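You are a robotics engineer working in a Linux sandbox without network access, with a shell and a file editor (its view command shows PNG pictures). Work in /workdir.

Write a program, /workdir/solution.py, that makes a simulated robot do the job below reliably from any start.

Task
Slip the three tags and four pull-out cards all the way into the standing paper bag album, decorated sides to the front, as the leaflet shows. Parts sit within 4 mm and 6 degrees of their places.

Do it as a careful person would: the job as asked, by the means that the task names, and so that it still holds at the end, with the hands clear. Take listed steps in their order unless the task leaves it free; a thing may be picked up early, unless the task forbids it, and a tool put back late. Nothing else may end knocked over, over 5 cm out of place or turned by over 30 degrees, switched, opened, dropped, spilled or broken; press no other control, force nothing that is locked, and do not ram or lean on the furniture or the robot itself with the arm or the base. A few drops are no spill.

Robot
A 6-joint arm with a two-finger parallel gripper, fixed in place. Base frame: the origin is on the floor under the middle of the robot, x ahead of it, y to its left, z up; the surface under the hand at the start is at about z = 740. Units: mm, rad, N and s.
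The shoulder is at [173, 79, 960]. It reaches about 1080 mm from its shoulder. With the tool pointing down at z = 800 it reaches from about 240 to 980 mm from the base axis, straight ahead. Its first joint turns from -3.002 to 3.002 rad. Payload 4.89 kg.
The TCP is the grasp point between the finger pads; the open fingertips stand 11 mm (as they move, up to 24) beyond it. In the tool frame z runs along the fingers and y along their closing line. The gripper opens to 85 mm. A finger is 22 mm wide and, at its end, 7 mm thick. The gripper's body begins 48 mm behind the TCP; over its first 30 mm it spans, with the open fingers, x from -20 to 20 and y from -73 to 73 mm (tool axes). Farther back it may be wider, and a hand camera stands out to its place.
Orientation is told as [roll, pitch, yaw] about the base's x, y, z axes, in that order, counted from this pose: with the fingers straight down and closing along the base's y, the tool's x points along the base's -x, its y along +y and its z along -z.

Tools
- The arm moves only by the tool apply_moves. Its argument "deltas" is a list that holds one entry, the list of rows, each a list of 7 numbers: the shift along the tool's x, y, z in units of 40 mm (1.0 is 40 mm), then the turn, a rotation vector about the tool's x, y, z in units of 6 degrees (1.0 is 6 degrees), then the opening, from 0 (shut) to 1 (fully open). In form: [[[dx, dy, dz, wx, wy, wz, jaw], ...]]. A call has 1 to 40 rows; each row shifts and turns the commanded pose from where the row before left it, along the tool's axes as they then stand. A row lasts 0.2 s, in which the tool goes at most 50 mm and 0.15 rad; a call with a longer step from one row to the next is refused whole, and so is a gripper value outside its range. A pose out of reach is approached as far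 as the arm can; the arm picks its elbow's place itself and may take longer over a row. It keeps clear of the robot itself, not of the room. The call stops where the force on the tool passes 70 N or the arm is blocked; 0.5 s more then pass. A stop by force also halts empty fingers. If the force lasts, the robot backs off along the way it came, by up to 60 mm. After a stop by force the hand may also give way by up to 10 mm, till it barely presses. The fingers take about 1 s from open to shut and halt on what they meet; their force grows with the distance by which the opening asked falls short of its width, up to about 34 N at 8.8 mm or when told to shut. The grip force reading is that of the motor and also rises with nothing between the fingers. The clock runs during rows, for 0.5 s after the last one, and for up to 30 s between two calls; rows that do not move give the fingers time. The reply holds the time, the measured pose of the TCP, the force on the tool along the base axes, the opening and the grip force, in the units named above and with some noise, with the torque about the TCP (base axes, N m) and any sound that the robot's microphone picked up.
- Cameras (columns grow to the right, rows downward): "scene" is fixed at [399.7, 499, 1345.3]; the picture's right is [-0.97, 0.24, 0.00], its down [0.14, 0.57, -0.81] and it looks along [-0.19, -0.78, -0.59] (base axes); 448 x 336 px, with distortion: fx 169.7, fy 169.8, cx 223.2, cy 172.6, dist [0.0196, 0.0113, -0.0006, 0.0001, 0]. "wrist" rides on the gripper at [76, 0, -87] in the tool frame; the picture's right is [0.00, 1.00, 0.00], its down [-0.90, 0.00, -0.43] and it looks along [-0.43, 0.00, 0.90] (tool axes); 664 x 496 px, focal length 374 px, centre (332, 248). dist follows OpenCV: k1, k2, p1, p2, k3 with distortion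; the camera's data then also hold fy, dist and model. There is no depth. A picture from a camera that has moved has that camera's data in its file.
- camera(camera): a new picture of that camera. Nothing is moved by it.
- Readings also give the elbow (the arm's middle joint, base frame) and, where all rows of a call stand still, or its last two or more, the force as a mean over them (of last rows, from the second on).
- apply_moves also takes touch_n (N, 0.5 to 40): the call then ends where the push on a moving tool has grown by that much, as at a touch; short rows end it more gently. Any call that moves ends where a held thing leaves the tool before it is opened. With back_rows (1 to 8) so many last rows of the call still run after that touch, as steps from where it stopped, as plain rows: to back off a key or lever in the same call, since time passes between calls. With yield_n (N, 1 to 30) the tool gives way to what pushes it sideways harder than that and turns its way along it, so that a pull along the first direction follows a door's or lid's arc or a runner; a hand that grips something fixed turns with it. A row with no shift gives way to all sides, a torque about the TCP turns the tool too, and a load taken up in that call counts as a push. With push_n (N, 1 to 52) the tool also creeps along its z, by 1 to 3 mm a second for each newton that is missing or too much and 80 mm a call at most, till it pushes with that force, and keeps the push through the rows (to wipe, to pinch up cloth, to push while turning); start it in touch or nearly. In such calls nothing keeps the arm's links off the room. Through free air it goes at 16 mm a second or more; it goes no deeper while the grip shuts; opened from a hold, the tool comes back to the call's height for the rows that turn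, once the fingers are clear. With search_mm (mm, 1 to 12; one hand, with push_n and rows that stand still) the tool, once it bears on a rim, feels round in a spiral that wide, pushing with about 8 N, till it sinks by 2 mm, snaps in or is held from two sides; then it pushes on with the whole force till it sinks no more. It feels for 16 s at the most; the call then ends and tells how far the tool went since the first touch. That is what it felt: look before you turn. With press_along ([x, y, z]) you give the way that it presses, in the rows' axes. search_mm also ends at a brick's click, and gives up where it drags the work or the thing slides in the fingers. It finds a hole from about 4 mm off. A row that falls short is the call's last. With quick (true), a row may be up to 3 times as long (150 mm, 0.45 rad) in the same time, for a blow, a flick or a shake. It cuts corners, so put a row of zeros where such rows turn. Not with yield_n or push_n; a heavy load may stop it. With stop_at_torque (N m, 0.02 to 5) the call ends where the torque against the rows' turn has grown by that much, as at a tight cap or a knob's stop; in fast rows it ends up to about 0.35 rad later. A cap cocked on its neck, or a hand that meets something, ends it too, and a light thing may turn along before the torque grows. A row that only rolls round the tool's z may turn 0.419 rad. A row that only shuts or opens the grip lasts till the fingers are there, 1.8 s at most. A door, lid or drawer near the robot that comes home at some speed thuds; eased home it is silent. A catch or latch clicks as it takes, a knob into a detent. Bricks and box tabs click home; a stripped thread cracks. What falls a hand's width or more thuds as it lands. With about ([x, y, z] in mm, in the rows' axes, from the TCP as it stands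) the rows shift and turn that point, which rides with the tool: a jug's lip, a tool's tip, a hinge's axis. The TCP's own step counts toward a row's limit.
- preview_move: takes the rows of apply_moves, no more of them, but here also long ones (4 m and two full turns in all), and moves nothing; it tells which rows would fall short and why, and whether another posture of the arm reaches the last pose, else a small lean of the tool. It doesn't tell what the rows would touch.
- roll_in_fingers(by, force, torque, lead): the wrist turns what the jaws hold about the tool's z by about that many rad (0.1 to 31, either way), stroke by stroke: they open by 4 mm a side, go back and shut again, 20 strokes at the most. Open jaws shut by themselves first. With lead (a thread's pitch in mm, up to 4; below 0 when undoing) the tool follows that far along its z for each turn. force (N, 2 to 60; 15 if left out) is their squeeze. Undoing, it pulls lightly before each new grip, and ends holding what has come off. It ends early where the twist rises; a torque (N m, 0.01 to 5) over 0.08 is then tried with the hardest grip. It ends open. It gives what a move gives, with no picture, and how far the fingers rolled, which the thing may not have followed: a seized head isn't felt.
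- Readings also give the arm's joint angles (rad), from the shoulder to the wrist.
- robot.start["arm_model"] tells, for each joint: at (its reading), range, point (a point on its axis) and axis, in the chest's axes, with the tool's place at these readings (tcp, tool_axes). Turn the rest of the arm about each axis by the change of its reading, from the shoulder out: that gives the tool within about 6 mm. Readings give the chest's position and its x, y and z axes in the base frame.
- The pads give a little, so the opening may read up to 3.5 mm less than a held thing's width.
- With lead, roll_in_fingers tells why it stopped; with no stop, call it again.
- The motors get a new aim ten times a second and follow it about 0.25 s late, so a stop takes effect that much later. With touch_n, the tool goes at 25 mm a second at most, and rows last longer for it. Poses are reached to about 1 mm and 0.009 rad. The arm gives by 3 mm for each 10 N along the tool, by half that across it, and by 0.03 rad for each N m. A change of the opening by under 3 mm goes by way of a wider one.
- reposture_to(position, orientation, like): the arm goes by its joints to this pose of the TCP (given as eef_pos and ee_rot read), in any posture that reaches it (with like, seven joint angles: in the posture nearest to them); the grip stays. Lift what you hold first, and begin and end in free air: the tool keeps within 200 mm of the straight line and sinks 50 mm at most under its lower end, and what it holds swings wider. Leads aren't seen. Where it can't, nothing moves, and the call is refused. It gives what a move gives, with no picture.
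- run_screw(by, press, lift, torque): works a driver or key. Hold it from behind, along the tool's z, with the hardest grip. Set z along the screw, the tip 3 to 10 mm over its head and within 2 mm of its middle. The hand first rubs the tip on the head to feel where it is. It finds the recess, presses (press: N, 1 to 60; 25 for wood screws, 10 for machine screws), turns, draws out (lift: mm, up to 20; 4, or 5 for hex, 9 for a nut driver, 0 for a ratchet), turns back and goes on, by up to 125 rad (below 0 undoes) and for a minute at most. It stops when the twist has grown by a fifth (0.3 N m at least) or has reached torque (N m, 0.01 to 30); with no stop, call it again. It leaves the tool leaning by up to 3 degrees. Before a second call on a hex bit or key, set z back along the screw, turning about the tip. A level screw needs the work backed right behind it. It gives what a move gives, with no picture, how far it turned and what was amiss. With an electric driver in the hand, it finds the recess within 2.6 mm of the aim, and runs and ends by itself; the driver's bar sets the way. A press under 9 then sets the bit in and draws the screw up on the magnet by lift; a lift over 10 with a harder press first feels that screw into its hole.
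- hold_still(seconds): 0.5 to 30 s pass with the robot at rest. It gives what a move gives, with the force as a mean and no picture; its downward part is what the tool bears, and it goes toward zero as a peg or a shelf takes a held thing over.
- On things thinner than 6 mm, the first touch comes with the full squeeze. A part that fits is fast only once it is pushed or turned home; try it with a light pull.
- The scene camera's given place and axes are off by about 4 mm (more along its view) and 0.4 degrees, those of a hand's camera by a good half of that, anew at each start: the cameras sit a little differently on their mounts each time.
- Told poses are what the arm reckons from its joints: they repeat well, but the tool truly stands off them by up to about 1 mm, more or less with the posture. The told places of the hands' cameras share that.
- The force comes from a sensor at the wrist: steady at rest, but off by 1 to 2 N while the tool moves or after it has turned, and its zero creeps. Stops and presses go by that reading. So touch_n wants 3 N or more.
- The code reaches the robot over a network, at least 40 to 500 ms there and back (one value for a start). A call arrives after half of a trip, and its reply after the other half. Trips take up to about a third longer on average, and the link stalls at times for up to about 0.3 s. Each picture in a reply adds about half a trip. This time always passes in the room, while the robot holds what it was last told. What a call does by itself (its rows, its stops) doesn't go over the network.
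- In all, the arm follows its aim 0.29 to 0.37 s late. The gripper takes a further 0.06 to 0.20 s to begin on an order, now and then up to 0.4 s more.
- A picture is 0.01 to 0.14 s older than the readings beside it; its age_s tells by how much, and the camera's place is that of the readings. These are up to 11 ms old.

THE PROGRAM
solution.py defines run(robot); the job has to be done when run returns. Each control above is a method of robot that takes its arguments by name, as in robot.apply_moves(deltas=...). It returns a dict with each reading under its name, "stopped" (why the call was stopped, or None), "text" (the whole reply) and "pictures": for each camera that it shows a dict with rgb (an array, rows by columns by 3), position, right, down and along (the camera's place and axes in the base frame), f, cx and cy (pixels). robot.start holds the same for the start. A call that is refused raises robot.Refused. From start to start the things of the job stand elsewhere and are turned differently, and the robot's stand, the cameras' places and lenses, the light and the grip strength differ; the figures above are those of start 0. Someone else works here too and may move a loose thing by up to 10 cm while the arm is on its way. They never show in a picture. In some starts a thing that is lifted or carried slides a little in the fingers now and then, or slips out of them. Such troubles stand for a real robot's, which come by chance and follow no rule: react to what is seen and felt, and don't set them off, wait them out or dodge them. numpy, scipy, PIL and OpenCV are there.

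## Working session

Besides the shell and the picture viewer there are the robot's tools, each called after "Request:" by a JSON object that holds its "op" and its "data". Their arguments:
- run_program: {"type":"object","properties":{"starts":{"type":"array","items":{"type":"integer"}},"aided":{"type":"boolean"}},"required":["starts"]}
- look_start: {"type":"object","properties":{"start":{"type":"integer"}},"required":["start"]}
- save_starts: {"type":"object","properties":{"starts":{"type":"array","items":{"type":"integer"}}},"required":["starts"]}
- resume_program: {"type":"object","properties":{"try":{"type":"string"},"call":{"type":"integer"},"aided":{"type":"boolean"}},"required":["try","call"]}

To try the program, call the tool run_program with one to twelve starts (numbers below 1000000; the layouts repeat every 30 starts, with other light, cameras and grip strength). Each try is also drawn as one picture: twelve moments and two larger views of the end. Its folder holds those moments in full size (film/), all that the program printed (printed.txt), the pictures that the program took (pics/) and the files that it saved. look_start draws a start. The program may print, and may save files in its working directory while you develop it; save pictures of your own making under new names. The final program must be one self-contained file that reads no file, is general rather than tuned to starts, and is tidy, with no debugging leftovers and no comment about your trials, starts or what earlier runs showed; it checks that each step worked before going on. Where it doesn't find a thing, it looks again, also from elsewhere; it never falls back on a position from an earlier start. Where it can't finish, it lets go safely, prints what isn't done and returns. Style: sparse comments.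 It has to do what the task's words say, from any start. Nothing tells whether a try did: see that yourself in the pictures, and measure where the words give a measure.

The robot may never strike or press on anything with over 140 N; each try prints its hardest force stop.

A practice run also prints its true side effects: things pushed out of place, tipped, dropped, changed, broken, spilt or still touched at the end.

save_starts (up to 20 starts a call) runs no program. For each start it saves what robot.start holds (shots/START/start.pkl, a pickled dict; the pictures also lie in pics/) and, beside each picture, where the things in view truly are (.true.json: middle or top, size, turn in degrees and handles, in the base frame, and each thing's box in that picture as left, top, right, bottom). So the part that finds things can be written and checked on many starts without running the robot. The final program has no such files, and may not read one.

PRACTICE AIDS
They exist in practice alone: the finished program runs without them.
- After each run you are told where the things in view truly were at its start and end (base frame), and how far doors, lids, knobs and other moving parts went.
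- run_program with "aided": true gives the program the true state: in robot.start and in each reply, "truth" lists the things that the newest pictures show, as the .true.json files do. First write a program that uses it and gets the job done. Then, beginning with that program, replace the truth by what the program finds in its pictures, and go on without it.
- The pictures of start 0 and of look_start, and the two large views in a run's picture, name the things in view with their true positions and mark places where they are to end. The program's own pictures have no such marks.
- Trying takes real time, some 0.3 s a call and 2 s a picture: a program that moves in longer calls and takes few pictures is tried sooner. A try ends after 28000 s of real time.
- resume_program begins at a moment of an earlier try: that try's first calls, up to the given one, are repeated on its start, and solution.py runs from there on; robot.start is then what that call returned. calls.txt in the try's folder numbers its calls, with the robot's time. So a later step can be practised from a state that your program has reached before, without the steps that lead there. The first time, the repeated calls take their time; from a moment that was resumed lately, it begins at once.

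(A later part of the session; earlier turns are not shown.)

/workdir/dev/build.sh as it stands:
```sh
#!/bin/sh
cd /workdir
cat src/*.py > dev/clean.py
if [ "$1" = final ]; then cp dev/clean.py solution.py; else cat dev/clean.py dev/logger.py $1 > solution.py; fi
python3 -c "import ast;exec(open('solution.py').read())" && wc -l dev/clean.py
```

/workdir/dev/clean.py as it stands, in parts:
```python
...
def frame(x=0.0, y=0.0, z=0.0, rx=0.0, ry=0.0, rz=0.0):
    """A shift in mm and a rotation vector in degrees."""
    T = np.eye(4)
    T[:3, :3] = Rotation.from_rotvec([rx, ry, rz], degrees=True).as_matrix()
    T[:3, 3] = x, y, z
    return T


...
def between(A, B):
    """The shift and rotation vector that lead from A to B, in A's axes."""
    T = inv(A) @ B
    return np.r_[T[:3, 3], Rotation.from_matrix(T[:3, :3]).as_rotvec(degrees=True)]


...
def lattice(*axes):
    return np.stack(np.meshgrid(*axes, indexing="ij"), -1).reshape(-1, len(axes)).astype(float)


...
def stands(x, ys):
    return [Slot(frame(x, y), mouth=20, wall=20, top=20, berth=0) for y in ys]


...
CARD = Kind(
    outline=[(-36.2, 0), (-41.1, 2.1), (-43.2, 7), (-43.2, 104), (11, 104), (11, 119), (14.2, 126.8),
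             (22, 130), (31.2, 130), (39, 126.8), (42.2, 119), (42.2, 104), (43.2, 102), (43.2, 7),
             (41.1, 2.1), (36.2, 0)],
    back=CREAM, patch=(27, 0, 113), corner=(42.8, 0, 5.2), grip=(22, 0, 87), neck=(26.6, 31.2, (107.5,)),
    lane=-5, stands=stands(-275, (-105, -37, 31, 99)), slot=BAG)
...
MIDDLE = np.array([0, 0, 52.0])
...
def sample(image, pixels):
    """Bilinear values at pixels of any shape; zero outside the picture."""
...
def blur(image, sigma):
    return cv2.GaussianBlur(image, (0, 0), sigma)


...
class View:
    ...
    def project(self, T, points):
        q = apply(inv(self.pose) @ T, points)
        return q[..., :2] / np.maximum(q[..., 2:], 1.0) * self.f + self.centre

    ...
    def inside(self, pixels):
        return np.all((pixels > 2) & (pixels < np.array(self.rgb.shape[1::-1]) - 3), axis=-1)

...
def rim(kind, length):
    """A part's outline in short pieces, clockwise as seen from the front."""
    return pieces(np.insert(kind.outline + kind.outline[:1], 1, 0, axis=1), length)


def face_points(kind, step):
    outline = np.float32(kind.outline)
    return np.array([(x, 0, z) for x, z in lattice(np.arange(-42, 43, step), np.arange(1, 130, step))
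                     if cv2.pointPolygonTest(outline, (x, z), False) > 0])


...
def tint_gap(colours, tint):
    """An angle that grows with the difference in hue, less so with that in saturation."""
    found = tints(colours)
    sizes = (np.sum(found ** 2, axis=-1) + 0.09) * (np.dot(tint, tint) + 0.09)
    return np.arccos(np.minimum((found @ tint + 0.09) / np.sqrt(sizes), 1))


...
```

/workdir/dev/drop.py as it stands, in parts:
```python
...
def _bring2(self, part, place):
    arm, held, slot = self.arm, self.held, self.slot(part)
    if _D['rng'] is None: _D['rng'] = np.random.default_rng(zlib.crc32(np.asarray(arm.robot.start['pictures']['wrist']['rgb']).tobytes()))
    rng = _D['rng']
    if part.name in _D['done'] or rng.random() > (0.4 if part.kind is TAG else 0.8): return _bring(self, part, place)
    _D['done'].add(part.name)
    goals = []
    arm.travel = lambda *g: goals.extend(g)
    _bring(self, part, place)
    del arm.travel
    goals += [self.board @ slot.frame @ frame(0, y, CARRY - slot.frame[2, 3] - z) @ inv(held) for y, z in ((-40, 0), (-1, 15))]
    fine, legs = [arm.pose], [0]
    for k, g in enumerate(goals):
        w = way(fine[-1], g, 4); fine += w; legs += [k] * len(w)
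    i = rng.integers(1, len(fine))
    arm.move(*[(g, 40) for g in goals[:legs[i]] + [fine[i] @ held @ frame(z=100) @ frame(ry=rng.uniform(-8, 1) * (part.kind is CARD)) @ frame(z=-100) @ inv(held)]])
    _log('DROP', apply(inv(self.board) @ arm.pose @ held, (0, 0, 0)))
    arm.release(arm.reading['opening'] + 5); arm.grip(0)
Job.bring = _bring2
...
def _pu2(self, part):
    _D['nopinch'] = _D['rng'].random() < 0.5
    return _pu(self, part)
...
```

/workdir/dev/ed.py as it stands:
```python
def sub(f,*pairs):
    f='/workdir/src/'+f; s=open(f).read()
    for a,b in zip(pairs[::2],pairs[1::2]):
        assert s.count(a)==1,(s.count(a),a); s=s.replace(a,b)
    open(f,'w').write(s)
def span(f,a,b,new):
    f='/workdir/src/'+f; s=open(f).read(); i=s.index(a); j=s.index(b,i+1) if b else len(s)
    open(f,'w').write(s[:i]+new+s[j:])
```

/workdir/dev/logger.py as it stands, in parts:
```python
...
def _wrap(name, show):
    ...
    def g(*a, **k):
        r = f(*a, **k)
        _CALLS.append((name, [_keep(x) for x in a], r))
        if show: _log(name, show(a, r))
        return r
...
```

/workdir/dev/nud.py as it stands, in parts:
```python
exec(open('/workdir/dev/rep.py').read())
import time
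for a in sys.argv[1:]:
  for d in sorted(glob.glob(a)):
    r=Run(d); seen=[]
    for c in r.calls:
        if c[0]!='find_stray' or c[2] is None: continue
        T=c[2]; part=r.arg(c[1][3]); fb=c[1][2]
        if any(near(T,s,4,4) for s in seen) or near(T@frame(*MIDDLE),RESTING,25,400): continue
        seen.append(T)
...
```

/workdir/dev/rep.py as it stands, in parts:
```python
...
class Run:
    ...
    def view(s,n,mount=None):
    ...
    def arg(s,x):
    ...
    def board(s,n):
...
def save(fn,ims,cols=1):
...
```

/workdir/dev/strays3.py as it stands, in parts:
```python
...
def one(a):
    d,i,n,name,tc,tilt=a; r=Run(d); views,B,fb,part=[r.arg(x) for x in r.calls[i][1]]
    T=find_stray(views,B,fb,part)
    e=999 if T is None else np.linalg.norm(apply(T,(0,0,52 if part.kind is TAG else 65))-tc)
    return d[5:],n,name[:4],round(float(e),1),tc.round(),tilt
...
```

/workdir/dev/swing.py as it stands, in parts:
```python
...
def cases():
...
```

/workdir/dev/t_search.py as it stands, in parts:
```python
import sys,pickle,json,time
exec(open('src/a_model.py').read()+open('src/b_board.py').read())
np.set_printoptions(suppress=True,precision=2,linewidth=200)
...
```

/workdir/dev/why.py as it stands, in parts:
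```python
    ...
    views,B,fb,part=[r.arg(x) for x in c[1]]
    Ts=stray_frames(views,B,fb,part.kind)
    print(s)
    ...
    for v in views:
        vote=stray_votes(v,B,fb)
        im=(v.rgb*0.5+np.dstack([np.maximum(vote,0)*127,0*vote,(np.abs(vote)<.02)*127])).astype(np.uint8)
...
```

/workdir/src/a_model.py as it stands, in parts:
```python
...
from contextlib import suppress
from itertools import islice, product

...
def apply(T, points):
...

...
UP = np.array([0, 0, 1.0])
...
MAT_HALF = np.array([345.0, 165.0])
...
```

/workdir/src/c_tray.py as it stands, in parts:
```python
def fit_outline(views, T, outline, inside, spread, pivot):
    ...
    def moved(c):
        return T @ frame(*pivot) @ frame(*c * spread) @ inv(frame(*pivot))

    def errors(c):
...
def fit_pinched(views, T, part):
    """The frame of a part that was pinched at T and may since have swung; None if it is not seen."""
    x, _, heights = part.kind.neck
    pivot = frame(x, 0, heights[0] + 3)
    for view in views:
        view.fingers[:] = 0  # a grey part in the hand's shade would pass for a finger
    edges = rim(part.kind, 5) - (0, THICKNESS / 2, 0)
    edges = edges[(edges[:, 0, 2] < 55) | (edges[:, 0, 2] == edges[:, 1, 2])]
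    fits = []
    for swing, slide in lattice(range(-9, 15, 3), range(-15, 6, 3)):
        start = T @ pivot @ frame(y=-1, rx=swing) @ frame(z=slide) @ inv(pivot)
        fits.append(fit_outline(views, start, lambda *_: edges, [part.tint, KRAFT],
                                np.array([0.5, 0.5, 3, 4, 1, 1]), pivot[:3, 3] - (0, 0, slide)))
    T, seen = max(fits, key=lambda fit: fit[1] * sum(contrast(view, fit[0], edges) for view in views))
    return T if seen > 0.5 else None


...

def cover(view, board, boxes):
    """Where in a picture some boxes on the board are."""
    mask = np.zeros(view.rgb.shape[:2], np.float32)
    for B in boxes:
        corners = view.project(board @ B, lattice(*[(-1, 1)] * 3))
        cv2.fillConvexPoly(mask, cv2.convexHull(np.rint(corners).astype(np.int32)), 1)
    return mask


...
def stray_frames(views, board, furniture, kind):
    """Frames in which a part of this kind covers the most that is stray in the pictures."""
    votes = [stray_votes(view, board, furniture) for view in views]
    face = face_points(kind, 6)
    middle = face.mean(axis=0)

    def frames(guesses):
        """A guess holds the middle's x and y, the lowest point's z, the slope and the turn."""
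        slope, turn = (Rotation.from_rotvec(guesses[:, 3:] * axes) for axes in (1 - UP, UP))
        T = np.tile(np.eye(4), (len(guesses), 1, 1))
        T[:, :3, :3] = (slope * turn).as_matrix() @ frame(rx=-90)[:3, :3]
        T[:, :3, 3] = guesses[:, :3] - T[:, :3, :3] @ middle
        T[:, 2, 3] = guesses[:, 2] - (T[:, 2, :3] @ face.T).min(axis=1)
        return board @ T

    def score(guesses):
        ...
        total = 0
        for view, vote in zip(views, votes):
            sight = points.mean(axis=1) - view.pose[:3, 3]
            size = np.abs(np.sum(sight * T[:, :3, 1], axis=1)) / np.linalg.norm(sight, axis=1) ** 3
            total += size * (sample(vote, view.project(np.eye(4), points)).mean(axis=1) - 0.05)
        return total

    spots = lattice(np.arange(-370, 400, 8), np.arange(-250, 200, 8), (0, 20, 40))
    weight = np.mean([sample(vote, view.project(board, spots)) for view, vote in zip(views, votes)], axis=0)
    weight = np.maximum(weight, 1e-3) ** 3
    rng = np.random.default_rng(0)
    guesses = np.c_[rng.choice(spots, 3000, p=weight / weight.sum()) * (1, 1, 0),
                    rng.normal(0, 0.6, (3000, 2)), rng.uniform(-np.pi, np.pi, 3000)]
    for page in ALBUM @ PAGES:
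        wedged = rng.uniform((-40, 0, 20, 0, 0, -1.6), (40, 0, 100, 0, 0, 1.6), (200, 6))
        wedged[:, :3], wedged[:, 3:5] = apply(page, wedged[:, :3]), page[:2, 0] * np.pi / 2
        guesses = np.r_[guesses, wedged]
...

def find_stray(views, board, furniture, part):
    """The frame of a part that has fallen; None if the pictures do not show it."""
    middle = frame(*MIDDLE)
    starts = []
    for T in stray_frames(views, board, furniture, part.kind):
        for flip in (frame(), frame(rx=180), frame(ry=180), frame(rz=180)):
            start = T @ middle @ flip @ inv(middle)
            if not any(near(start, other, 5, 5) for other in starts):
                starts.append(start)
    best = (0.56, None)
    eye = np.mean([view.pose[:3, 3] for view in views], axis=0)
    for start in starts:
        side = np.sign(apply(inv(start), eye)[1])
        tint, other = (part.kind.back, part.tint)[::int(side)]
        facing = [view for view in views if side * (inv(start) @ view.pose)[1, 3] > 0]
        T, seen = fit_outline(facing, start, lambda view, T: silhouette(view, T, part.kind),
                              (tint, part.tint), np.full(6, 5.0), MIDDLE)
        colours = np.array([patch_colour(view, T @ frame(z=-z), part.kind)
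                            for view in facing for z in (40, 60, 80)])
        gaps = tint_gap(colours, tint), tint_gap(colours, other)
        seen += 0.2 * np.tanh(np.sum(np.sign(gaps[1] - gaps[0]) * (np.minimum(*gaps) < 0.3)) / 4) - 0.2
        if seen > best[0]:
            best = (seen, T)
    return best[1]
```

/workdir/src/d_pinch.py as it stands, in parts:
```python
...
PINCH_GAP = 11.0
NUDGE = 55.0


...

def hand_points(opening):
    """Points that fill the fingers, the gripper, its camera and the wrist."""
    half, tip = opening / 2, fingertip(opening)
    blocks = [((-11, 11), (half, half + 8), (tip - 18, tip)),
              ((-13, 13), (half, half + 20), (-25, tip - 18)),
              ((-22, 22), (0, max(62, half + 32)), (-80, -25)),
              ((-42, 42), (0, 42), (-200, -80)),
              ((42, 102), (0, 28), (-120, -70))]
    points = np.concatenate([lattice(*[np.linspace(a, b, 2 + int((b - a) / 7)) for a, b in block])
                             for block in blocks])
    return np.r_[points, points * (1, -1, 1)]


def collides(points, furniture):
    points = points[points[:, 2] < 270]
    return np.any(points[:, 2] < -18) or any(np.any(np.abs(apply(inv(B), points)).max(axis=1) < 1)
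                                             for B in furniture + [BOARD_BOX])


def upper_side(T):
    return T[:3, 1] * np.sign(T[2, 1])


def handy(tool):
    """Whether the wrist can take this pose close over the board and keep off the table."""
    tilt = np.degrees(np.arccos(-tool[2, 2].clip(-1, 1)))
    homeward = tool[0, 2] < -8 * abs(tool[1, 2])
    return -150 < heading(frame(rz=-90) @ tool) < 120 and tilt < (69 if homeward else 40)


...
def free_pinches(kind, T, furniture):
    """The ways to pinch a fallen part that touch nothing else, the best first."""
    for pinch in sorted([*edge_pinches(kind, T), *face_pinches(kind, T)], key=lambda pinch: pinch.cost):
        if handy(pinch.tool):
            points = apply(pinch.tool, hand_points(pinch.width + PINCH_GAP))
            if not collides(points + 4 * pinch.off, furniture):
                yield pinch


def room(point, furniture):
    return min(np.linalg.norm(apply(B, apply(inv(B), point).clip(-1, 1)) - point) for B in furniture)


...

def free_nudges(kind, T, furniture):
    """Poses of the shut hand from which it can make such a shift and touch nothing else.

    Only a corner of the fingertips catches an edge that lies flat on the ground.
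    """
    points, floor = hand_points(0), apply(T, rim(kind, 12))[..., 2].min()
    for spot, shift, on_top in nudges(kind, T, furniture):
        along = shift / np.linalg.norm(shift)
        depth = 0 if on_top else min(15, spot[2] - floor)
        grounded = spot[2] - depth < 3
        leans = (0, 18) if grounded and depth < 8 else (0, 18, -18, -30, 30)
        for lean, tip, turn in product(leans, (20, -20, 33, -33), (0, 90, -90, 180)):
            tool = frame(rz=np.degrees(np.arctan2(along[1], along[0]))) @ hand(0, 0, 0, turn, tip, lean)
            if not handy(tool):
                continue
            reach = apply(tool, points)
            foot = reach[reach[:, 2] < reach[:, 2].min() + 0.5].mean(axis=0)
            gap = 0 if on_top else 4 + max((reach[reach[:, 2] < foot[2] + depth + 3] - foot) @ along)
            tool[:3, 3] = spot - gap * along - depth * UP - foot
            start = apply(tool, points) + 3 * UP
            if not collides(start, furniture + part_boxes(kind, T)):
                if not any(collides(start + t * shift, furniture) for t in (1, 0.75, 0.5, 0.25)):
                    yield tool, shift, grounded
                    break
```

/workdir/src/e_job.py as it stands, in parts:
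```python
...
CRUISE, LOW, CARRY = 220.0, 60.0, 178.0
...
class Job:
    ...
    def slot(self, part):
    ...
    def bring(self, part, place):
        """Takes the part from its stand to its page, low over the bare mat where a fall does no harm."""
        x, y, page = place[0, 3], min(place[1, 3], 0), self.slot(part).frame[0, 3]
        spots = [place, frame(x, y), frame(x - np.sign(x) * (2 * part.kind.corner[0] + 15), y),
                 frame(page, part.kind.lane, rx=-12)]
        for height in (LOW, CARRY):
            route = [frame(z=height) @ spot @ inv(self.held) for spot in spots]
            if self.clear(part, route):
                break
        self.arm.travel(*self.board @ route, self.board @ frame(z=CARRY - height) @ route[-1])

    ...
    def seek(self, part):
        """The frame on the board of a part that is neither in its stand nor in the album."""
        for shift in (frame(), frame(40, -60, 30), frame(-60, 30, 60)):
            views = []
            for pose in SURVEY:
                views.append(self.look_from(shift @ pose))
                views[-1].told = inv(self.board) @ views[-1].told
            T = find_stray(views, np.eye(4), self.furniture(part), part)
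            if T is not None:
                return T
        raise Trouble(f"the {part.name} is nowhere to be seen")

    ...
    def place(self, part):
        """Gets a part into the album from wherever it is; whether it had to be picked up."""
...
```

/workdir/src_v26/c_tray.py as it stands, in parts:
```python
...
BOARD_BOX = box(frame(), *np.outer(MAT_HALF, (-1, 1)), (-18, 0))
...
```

View /tmp/o1.png

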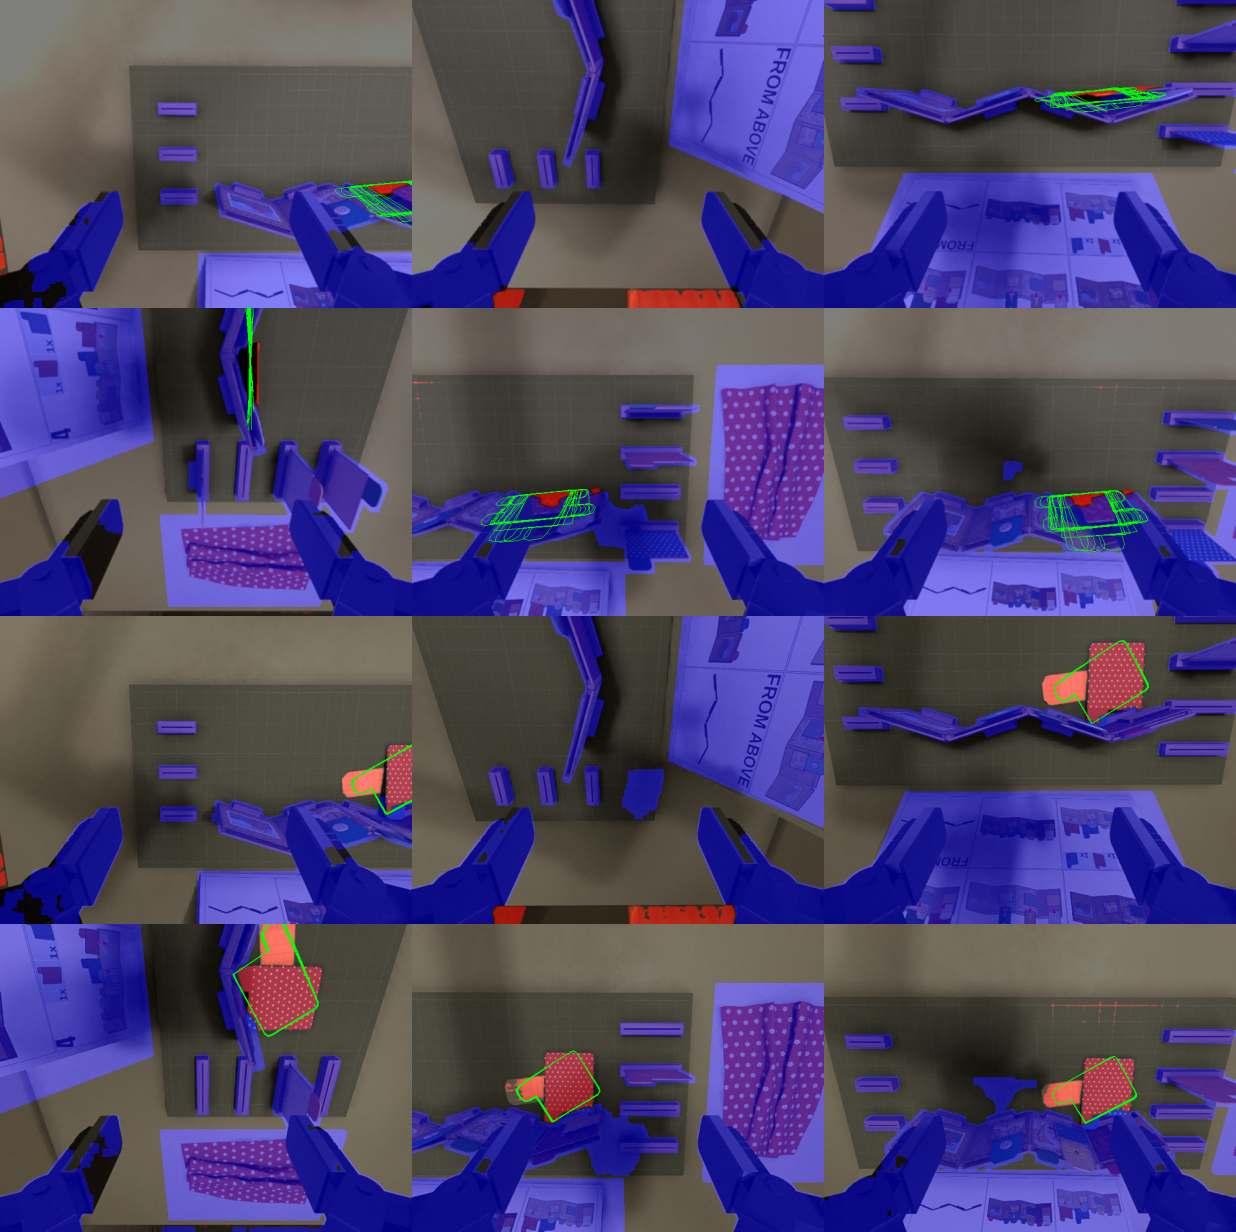

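View /tmp/o.png

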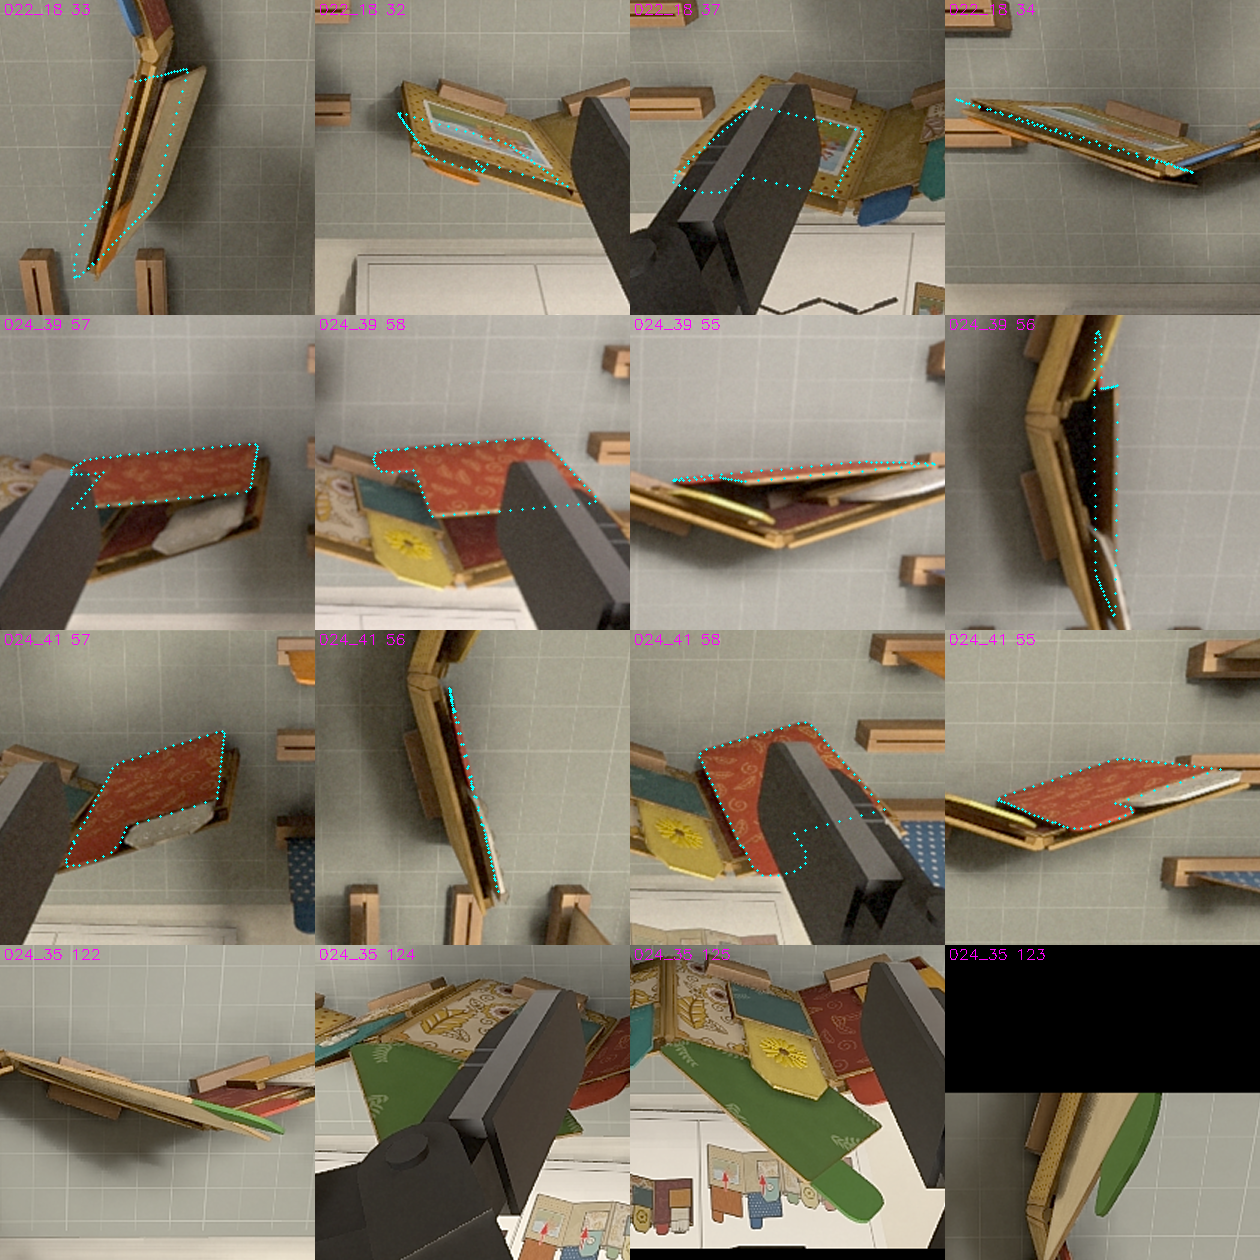

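```bash
cd /workdir && cat > /tmp/e.py <<'EOF'
exec(open('/workdir/dev/ed.py').read())
span('c_tray.py','def cover(','''    face = face_points(kind, 6)''','''def cover(view, boxes):
    """Where some boxes are in a picture whose camera frame is given on the board."""
    mask = np.zeros(view.rgb.shape[:2], np.float32)
    for B in boxes:
        corners = view.project(B, lattice(*[(-1, 1)] * 3))
        cv2.fillConvexPoly(mask, cv2.convexHull(np.rint(corners).astype(np.int32)), 1)
    return mask


def stray_votes(view, furniture):
    """1 where a picture shows something stray, below 0 on bare ground, 0 on known things."""
    known = cv2.dilate(cover(view, furniture), np.ones((7, 7))) + view.fingers > 0
    mat = cv2.erode(cover(view, [BOARD_BOX]), np.ones((15, 15))) > 0
    light = view.log.mean(axis=2)
    light -= np.percentile(light[mat], 70)
    warmth = blur(view.log[..., 0] - view.log[..., 2], 1.0)
    warmth -= np.median(warmth[mat & ~known])
    stray = mat & (light > 0.2) | (warmth > 0.24) & (light > -0.7) | (view.coloured > 0)
    return blur(np.float32(np.where(stray, 1, np.where(mat, -1, -0.3)) * ~known), 1.0)


def own_votes(view, part):
    """1 where a picture shows the colour of the part's face, a little below 0 elsewhere."""
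    return np.float32(np.clip(2.5 - tint_gap(blur(view.balanced, 1.5), part.tint) / 0.12, -0.2, 1))


def stray_frames(views, votes, kind):
    """Frames in which a part of this kind covers the most votes, on the ground or wedged in a page."""
''')
sub('c_tray.py','return board @ T\n','return T\n','view.project(board, spots)','view.project(np.eye(4), spots)')
span('c_tray.py','def find_stray(','''        for flip in''','''def best_fit(views, frames, part):
    """The frame near one of these, flipped or not, that fits the part's outline and colours; or None."""
    middle = frame(*MIDDLE)
    starts = []
    for T in frames:
''')
s=open('/workdir/src/c_tray.py').read()+'''

def find_stray(views, furniture, part):
    """The frame on the board of a part that has fallen; None if the pictures do not show it."""
    stray = np.array([stray_votes(view, furniture) for view in views])
    own = np.array([own_votes(view, part) for view in views])
    frames = [stray_frames(views, votes, part.kind) for votes in (stray, own + 0.4 * stray)]
    return best_fit(views, np.concatenate(frames), part)
'''
open('/workdir/src/c_tray.py','w').write(s)
sub('e_job.py','find_stray(views, np.eye(4), self','find_stray(views, self')
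EOF
python3 /tmp/e.py
sed -i 's/_wrap(.find_stray., lambda a, r: None if r is None else (a\[3\]/_wrap("find_stray", lambda a, r: None if r is None else (a[2]/; s/_CALLS.append((name, \[_keep(x) for x in a\], r))/_CALLS.append((name, [_keep(x) for x in ((a[0], np.eye(4), *a[1:]) if name == "find_stray" else a)], r))/' dev/logger.py
sed -i 's/find_stray(views,B,fb,part)/find_stray(views,fb,part)/' dev/strays3.py
dev/build.sh dev/drop.py; (time python3 dev/strays3.py) > /tmp/st.txt 2>&1; cat /tmp/st.txt
```

```text
1316 dev/clean.py
Still running in the background as job /tmp/bash_jobs.1000/cfdb7f647347 (pid 7669).
```

```bash
cat /tmp/st.txt
```

```text
95 good 80
022_start18 37 stri 999.0 [154.  68.  64.] 99
024_start31 58 flor 999.0 [-421.   68.  -17.] 0
024_start31 64 flor 999.0 [-421.   67.  -18.] 0
024_start34 25 lace 2.7 [ 252. -125.   12.] 164
024_start34 100 lace 999.0 [-168.   48.   84.] 90
024_start34 106 lace 999.0 [-168.   48.   84.] 90
024_start37 99 flor 999.0 [-401.  -48.   -8.] 172
024_start37 106 flor 999.0 [-401.  -48.   -8.] 172
024_start39 58 flor 2.6 [-125.   35.   42.] 87
024_start41 135 dott 3.1 [-138.   -4.   12.] 9
025_start39 150 flor 4.6 [-273.  -18.   60.] 110
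028_start32 94 fern 999.0 [-271. -179.   -3.] 167
028_start32 101 fern 999.0 [-318. -181.   -3.] 168
028_start32 107 fern 999.0 [-318. -180.   -3.] 168
028_start36 36 dais 3.9 [172.  12.  46.] 61

real	13m38.130s
user	26m8.631s
sys	0m13.392s
```

```bash
cd /workdir && sed -i 's/Ts=stray_frames(views,B,fb,part.kind)/Ts=stray_frames(views,[stray_votes(v,fb) for v in views],part.kind)/; s/stray_votes(v,B,fb)/stray_votes(v,fb)/' dev/why.py && python3 dev/why.py 028_32:94 024_37:99; cat > /tmp/w.py <<'EOF'
exec(open('/workdir/dev/rep.py').read())
for d,i,n,name,tc,tilt in pickle.load(open('/workdir/dev/cases.pkl','rb')):
    if tc[2]>-1: continue
    r=Run(d); c=r.calls[i]
    views,B,fb,part=[r.arg(x) for x in c[1]]
    print(d,n,name,tc.round(),tilt)
    for v in views:
        known = cv2.dilate(cover(v, fb), np.ones((7, 7))) + v.fingers > 0
        mat = cv2.erode(cover(v, [BOARD_BOX]), np.ones((15, 15))) > 0
        light = blur(v.log.mean(axis=2),2); light=light-np.percentile(light[mat],70)
        w = blur(v.log[..., 0] - v.log[..., 2], 1.5); w=w-np.median(w[mat&~known])
        p=v.project(B,tc); tb=~mat&~known&(v.coloured==0)&(light>-.7)
        if v.inside(p): x,y=p.astype(int); print('   card',light[y,x].round(2),w[y,x].round(2),'table',np.percentile(light[tb],[5,50,95]),np.percentile(w[tb],[5,50,95]))
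EOF
python3 /tmp/w.py
```

```text
028_32:94
[-268. -136.   21.] 42; [-262. -137.   21.] 34; [-260. -154.    9.] 22; [-262. -135.   23.] 33; [-261. -154.    8.] 21; [-260. -154.   10.] 21; [-266. -135.   20.] 28; [-264. -136.   21.] 33; [-266. -135.   21.] 28; [-262. -134.   24.] 32; [-267. -134.   25.] 31; [-260. -153.   13.] 22; [-262. -136.   23.] 30; [-262. -135.   23.] 34; [-260. -153.   15.] 23; [-262. -137.   22.] 32; 
024_37:99
[-435.  -17.   57.] 64; [-434.   -4.   48.] 63; [-431.    4.   48.] 62; [-413.   19.   39.] 63; [-413.  -17.   54.] 66; [-405.    0.   56.] 64; [-414.  -86.   53.] 74; [-410.  -27.   63.] 67; [-371.  -38.   58.] 71; [-404.  -16.   65.] 65; [-411.  -99.   57.] 76; [-390.  -16.   53.] 67; [-401.  -26.   72.] 66; [-396.  -17.   55.] 67; [-392.   -3.   56.] 65; [-386.   -7.   60.] 66; 
runs/024_start31 58 floral card [-421.   68.  -17.] 0
   card -0.46 1.31 table [-0.4   0.28  0.37] [-0.03  0.07  0.16]
   card -0.31 0.06 table [0.08 0.43 0.5 ] [-0.1  -0.02  0.07]
runs/024_start31 64 floral card [-421.   67.  -18.] 0
   card -0.44 1.29 table [-0.47  0.33  0.38] [-0.11 -0.    0.15]
   card -0.34 -0.04 table [0.27 0.59 0.63] [-0.11 -0.05  0.04]
runs/024_start37 99 floral card [-401.  -48.   -8.] 172
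   card 0.46 0.22 table [-0.28  0.32  0.47] [0.03 0.07 0.16]
   card 0.49 0.23 table [0.09 0.48 0.55] [0.02 0.04 0.08]
runs/024_start37 106 floral card [-401.  -48.   -8.] 172
   card 0.45 0.22 table [-0.33  0.32  0.47] [0.03 0.07 0.16]
   card 0.49 0.22 table [0.09 0.48 0.55] [0.02 0.04 0.08]
runs/028_start32 94 fern card [-271. -179.   -3.] 167
   card 0.46 0.23 table [-0.37  0.35  0.47] [0.02 0.06 0.23]
   card 0.44 0.24 table [0.04 0.43 0.57] [0.02 0.04 0.14]
   card 0.52 0.21 table [0.08 0.48 0.57] [0.01 0.03 0.19]
runs/028_start32 101 fern card [-318. -181.   -3.] 168
   card 0.48 0.2 table [-0.33  0.34  0.46] [0.02 0.06 0.2 ]
   card 0.47 0.23 table [0.04 0.44 0.58] [0.02 0.04 0.22]
   card 0.5 0.21 table [0.07 0.48 0.57] [0.01 0.03 0.07]
runs/028_start32 107 fern card [-318. -180.   -3.] 168
   card 0.51 0.22 table [-0.33  0.4   0.49] [0.02 0.05 0.2 ]
   card 0.63 0.22 table [0.32 0.6  0.72] [0.01 0.03 0.07]
   card 0.51 0.22 table [0.08 0.49 0.58] [0.01 0.05 0.08]
```

View /tmp/o.png

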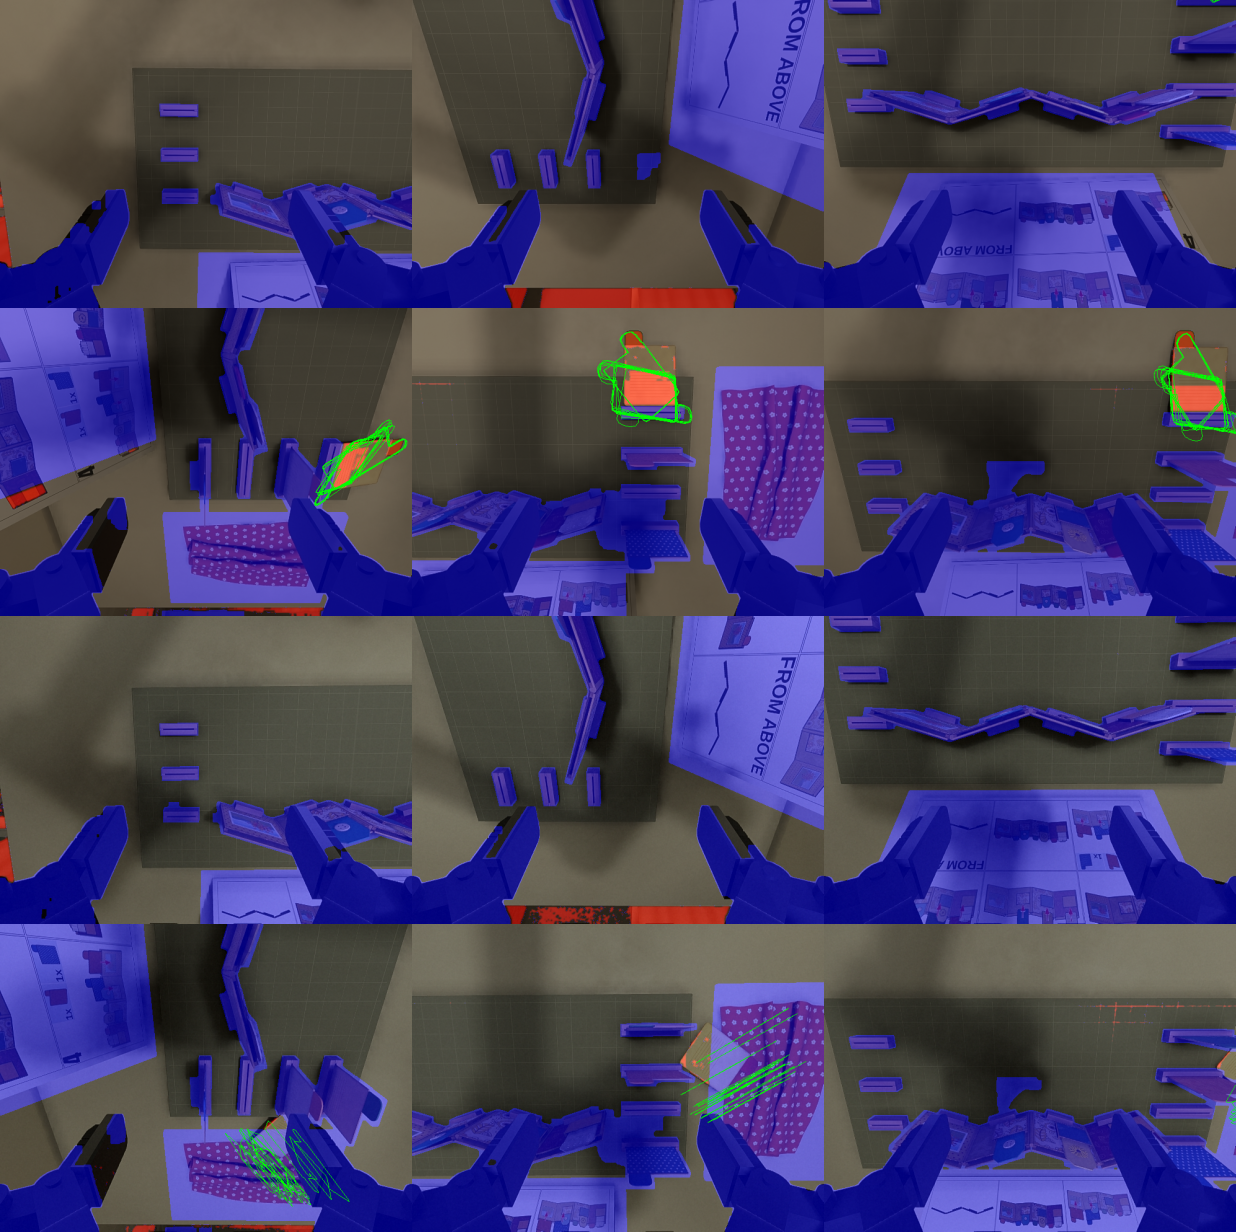

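```bash
cd /workdir && cat > /tmp/e.py <<'EOF'
exec(open('/workdir/dev/ed.py').read())
sub('c_tray.py','(warmth > 0.24) & (light > -0.7)','(warmth + 0.2 * light > 0.24)',
'''    """The frame near one of these, flipped or not, that fits the part's outline and colours; or None."""''',
'''    """The frame near one of these, flipped or not, that best fits the part, and how well it does."""''',
'''    best = (0.56, None)
''','''    fits = []
''','''        if seen > best[0]:
            best = (seen, T)
    return best[1]
''','''        fits.append((T, seen))
    return max(fits, key=lambda fit: fit[1])
''')
span('c_tray.py','''    frames = [stray_frames(views, votes''',None,'''    best, score = None, 0.56
    for votes in (stray, own + 0.4 * stray):
        T, seen = best_fit(views, stray_frames(views, votes, part.kind), part)
        if seen > score:
            best, score = T, seen
        if score > 0.8:
            break
    return best
''')
span('d_pinch.py','def room(','def free_nudges','''def access(kind, T, furniture):
    """A measure of how well the fingers could get at a part's neck."""
    neck = apply(T, (kind.neck[0], 0, np.mean(kind.neck[2])))
    room = min(np.linalg.norm(apply(B, apply(inv(B), neck).clip(-1, 1)) - neck) for B in furniture)
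    return room + 30 * len(list(islice(free_pinches(kind, T, furniture), 2)))


def pushed(T, spot, shift):
    """Where a part gets to as a spot on its edge is pushed along the ground."""
    lever = (spot - apply(T, MIDDLE)) * (1 - UP)
    turn = np.degrees(np.cross(lever, shift)[2] / (lever @ lever + 36 ** 2))
    return frame(*spot + shift, rz=turn) @ frame(*-spot) @ T


def nudges(kind, T, furniture):
    """Spots on a fallen part's edge with the shifts that would free it, the best first.

    A part that stands is drawn over by its top; else it is pushed, short of where it would jam.
    """
    side, core = upper_side(T), MIDDLE + 0.92 * (face_points(kind, 6) - MIDDLE)
    rated = []
    for a, b in apply(T, rim(kind, 16)):
        spot, inward = (a + b) / 2, np.cross(T[:3, 1], b - a) / np.linalg.norm(b - a)
        if side[2] < 0.25 and inward[2] < -0.8:
            rated.append((np.inf, spot, 55 * side * (1 - UP), True))
        for angle in (-20, 0, 20) if abs(inward[2]) < 0.5 else ():
            for length in (20, 32, 44, 56):
                shift = length * apply(frame(rz=angle), inward * (1 - UP))
                end = pushed(T, spot, shift)
                if (np.any(np.abs(apply(end, MIDDLE)[:2]) > MAT_HALF - 30)
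                        or collides(apply(end, core) + 4 * (side + UP), furniture)):
                    break
                rated.append((access(kind, end, furniture), spot, shift, False))
    return [entry[1:] for entry in sorted(rated, key=lambda entry: -entry[0])]


''')
sub('d_pinch.py','NUDGE = 55.0\n','')
span('d_pinch.py','def collides(','def upper_side','''def collides(points, furniture):
    low, high = points.min(axis=0), points.max(axis=0)
    for B in furniture + [BOARD_BOX]:
        extent = np.abs(B[:3, :3]).sum(axis=1)
        if np.all((B[:3, 3] + extent > low) & (B[:3, 3] - extent < high)):
            below = points[points[:, 2] < B[2, 3] + extent[2]]
            if np.any(np.all(np.abs(apply(inv(B), below)) < 1, axis=1)):
                return True
    return low[2] < -18


''')
sub('d_pinch.py','''            points = apply(pinch.tool, hand_points(pinch.width + PINCH_GAP))''','''            points = apply(pinch.tool, hand_points(round(pinch.width + PINCH_GAP)))''','def hand_points(','@lru_cache\ndef hand_points(')
sub('a_model.py','from itertools','from functools import lru_cache\nfrom itertools')
EOF
python3 /tmp/e.py; dev/build.sh dev/drop.py; python3 --version; python3 dev/strays3.py 028_32:94 028_32:101 028_32:107 025_37:58 025_39:150 025_41:71 021_18:91; timeout 450 python3 dev/nud.py 'runs/028_*' 'runs/025_start3[13]'
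```

```text
1337 dev/clean.py
Python 3.13.15
6 good 6
028_start31 197 stri [115.  20.  45.] tilt 56 pinches 0 nudges 6 [(array([224.,  74., 116.]), array([-30.,  -5.]), False)] 7.0
028_start37 150 flor [-114.   83.   59.] tilt 78 pinches 0 nudges 2 [(array([-128.,   70.,  147.]), array([ 4., 54.]), False)] 0.0
028_start41 58 flor [-263.   23.   22.] tilt 12 pinches 0 nudges 2 [(array([-323.,    4.,   38.]), array([19.,  7.]), False)] 2.7
028_start41 65 flor [-239.   27.   21.] tilt 0 pinches 0 nudges 6 [(array([-179.,   -9.,   45.]), array([-30., -12.]), False)] 2.2
028_start43 110 flor [-270.   25.   22.] tilt 15 pinches 0 nudges 3 [(array([-326.,   15.,   34.]), array([32., -1.]), False)] 3.5
028_start43 117 flor [-239.   26.   21.] tilt 0 pinches 0 nudges 4 [(array([-178.,   -9.,   45.]), array([-30., -12.]), False)] 2.0
025_start31 211 stri [144. -38.   9.] tilt 9 pinches 0 nudges 6 [(array([207.,  14.,  27.]), array([-51., -24.]), True)] 8.1
025_start31 250 stri [142. -42.   9.] tilt 9 pinches 0 nudges 6 [(array([125.,  24.,  29.]), array([  5., -55.]), True)] 7.5
025_start33 94 flor [-136.  -18.    9.] tilt 9 pinches 0 nudges 6 [(array([-208.,  -12.,   27.]), array([44.,  2.]), True)] 10.9
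025_start33 159 flor [-133.  -21.    9.] tilt 9 pinches 0 nudges 6 [(array([-73.,  16.,  28.]), array([-52., -22.]), True)] 12.1
```

```bash
cd /workdir && cat > /tmp/e.py <<'EOF'
exec(open('/workdir/dev/ed.py').read())
sub('d_pinch.py','''        leans = (0, 18) if grounded and depth < 8 else (0, 18, -18, -30, 30)
        for lean, tip, turn in product(leans, (20, -20, 33, -33), (0, 90, -90, 180)):
''','''        for lean, tip, turn in product((0, 18, -18, -32, 32), (20, -20, 33, -33, 0), (0, 90, -90, 180)):
''','''            if not handy(tool):
                continue
''','''            if not handy(tool) or grounded and depth < 8 and (lean < 0 or tip == 0):
                continue
''','''    points, floor = hand_points(0), apply(T, rim(kind, 12))[..., 2].min()
''','''    points, floor = hand_points(0), min(0, apply(T, rim(kind, 12))[..., 2].min())
''','min(15, spot[2] - floor)','min(12, spot[2] - floor)')
EOF
python3 /tmp/e.py; dev/build.sh dev/drop.py; cat > /tmp/w.py <<'EOF'
exec(open('/workdir/dev/rep.py').read())
for d,n in (('028_start41',58),('028_start43',110),('028_start41',65),('028_start31',197)):
    r=Run('runs/'+d); c=[c for c in r.calls if c[0]=='find_stray' and c[1][0][-1][1]==n][0]
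    T=c[2]; fb=c[1][2]; print(d,n,round(access(CARD,T,fb)))
    for s,sh,_ in nudges(CARD,T,fb)[:6]: print('  ',s.round(),sh.round(),round(access(CARD,pushed(T,s,sh),fb)))
    for t,sh,g in islice(free_nudges(CARD,T,fb),4): print('  free',between(frame(rx=180),t).round(),sh.round(),g)
EOF
python3 /tmp/w.py
```

```text
1336 dev/clean.py
028_start41 58 18
   [-252.   81.   35.] [32.  0.  0.] 29
   [-251.   92.   37.] [44. -1.  0.] 28
   [-306.   40.   26.] [19.  7.  0.] 26
   [-251.   92.   37.] [32. -1.  0.] 26
   [-306.   26.   23.] [19.  7.  0.] 23
   [-219.  -13.   14.] [-19.  -7.   0.] 23
  free [-323.   -4.  -35.    4.   28.   68.] [19.  7.  0.] False
  free [-318.  -10.  -34.  -16.   16.   88.] [20.  0.  0.] False
  free [-194.   25.  -27.   21.  -32.    2.] [-20.   1.   0.] True
028_start43 110 19
   [-257.   82.   37.] [32. -1.  0.] 29
   [-254.   92.   40.] [44. -3.  0.] 28
   [-254.   92.   40.] [32. -2.  0.] 26
   [-229.  -13.   12.] [-19.  -6.   0.] 24
   [-257.   82.   37.] [20. -1.  0.] 24
   [-313.   30.   23.] [19.  6.  0.] 23
  free [-326.  -15.  -34.  -16.   15.   92.] [32. -1.  0.] False
  free [-326.  -15.  -34.  -16.   15.   92.] [20. -1.  0.] False
  free [-333.   -9.  -32.   -8.   31.  110.] [18. -8.  0.] False
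028_start41 65 13
   [-196.   -9.   21.] [-41. -16.   0.] 25
   [-196.   23.   21.] [-52. -20.   0.] 24
   [-196.   -9.   21.] [-30. -12.   0.] 22
   [-196.    7.   21.] [-41. -16.   0.] 22
   [-196.    7.   21.] [-52. -20.   0.] 22
   [-196.   23.   21.] [-41. -16.   0.] 20
  free [-172.    7.  -35.   29.  -24.  -20.] [-41. -16.   0.] False
  free [-172.    7.  -35.   29.  -24.  -20.] [-30. -12.   0.] False
  free [-169.    5.  -33.   33.   -6.  -21.] [-19.  -7.   0.] False
  free [-175. -107.  -33.    1.   50.  169.] [-20.  -1.   0.] False
028_start31 197 3
   [157.  57. 104.] [-46. -27.   0.] 104
   [159.  46.  88.] [-44. -28.   0.] 103
   [157.  57. 104.] [-36. -21.   0.] 96
   [159.  46.  88.] [-34. -22.   0.] 95
   [159.  51.  95.] [-53. -17.   0.] 93
   [159.  51.  95.] [-42. -13.   0.] 91
  free [177.  -8. -43.   5. -40.  70.] [-31. -10.   0.] False
  free [178. -16. -56.   5. -40.  70.] [-19.  -6.   0.] False
  free [177.  -8. -43.   5. -40.  70.] [-19.  -6.   0.] False
  free [187.   1. -29.  18. -50. 155.] [-19.  -6.   0.] True
```

```bash
cd /workdir && ls runs | head -8; ls runs/001_start0 runs/001_start0/pics | head -30; ls *.png dev/*.png 2>/dev/null | head
```

```text
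002_start1
004_start3
005_start29
006_start29
007_start29
007_start3
008_start0
008_start1ls: cannot access 'runs/001_start0': No such file or directory
ls: cannot access 'runs/001_start0/pics': No such file or directory
```

```bash
cd /workdir && cat > /tmp/w.py <<'EOF'
exec(open('/workdir/dev/rep.py').read())
r=Run('runs/028_start31'); L=frame(0,185,-18,rx=55)
ims=[]
for n in range(0,12):
    v=r.view(n); B=r.board(12)
    g=lattice(np.arange(330,-5,-.5),np.arange(-260,260,.5),[0])[:,[1,0,2]].reshape(670,1040,3)
    p=v.project(B@L,g); s=v.inside(p).mean(); a=abs(np.cross(np.r_[p[335,560]-p[335,480],0],np.r_[p[375,520]-p[295,520],0])[2])
    ims.append((s**3*a,n,sample(v.rgb,p).astype(np.uint8)))
ims.sort(key=lambda x:-x[0]); print([(round(a),n) for a,n,_ in ims])
save('/tmp/o.png',[ims[0][2]])
EOF
python3 /tmp/w.py
```

```text
[(567, 10), (496, 0), (492, 9), (484, 2), (294, 1), (118, 11), (52, 5), (33, 4), (29, 7), (13, 6), (8, 8), (0, 3)]
```

View /tmp/o.png

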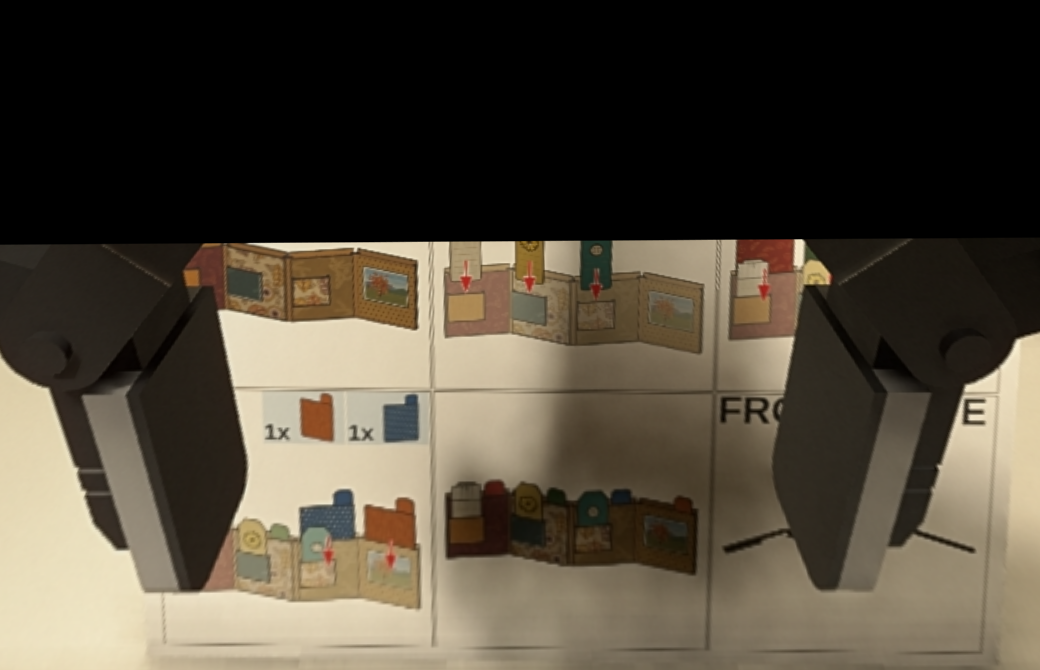

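```bash
cd /workdir && cat > /tmp/e.py <<'EOF'
exec(open('/workdir/dev/ed.py').read())
sub('d_pinch.py','homeward = ','leftward = ','if homeward','if leftward')
span('e_job.py','''        x, y, page = place[0, 3]''','''        for height in (LOW, CARRY)''','''        x, y, page = place[0, 3], min(place[1, 3], 0), self.slot(part).frame[0, 3]
        row = [self.stands[other.name].frame[1, 3] for other in self.left if other.kind is part.kind]
        tip = 10 if min(row) < place[1, 3] < max(row) else 0
        spots = [place, frame(x, y, rx=tip), frame(x - np.sign(x) * (2 * part.kind.corner[0] + 15), y, rx=tip),
                 frame(page, part.kind.lane, rx=-12)]
''')
EOF
python3 /tmp/e.py
python3 - <<'EOF'
s=open('/workdir/dev/drop.py').read()
s=s.replace("    i = rng.integers(1, len(fine))\n","    i = rng.integers(1, len(fine))\n    if part.name[:4] == 'flor': i = rng.integers(1, 22)\n    elif rng.random() < 0.6: i = len(fine) - rng.integers(1, 3)\n").replace("random() < 0.5","random() < 0.0")
open('/workdir/dev/drop2.py','w').write(s)
EOF
dev/build.sh dev/drop2.py
```

```text
1338 dev/clean.py
```

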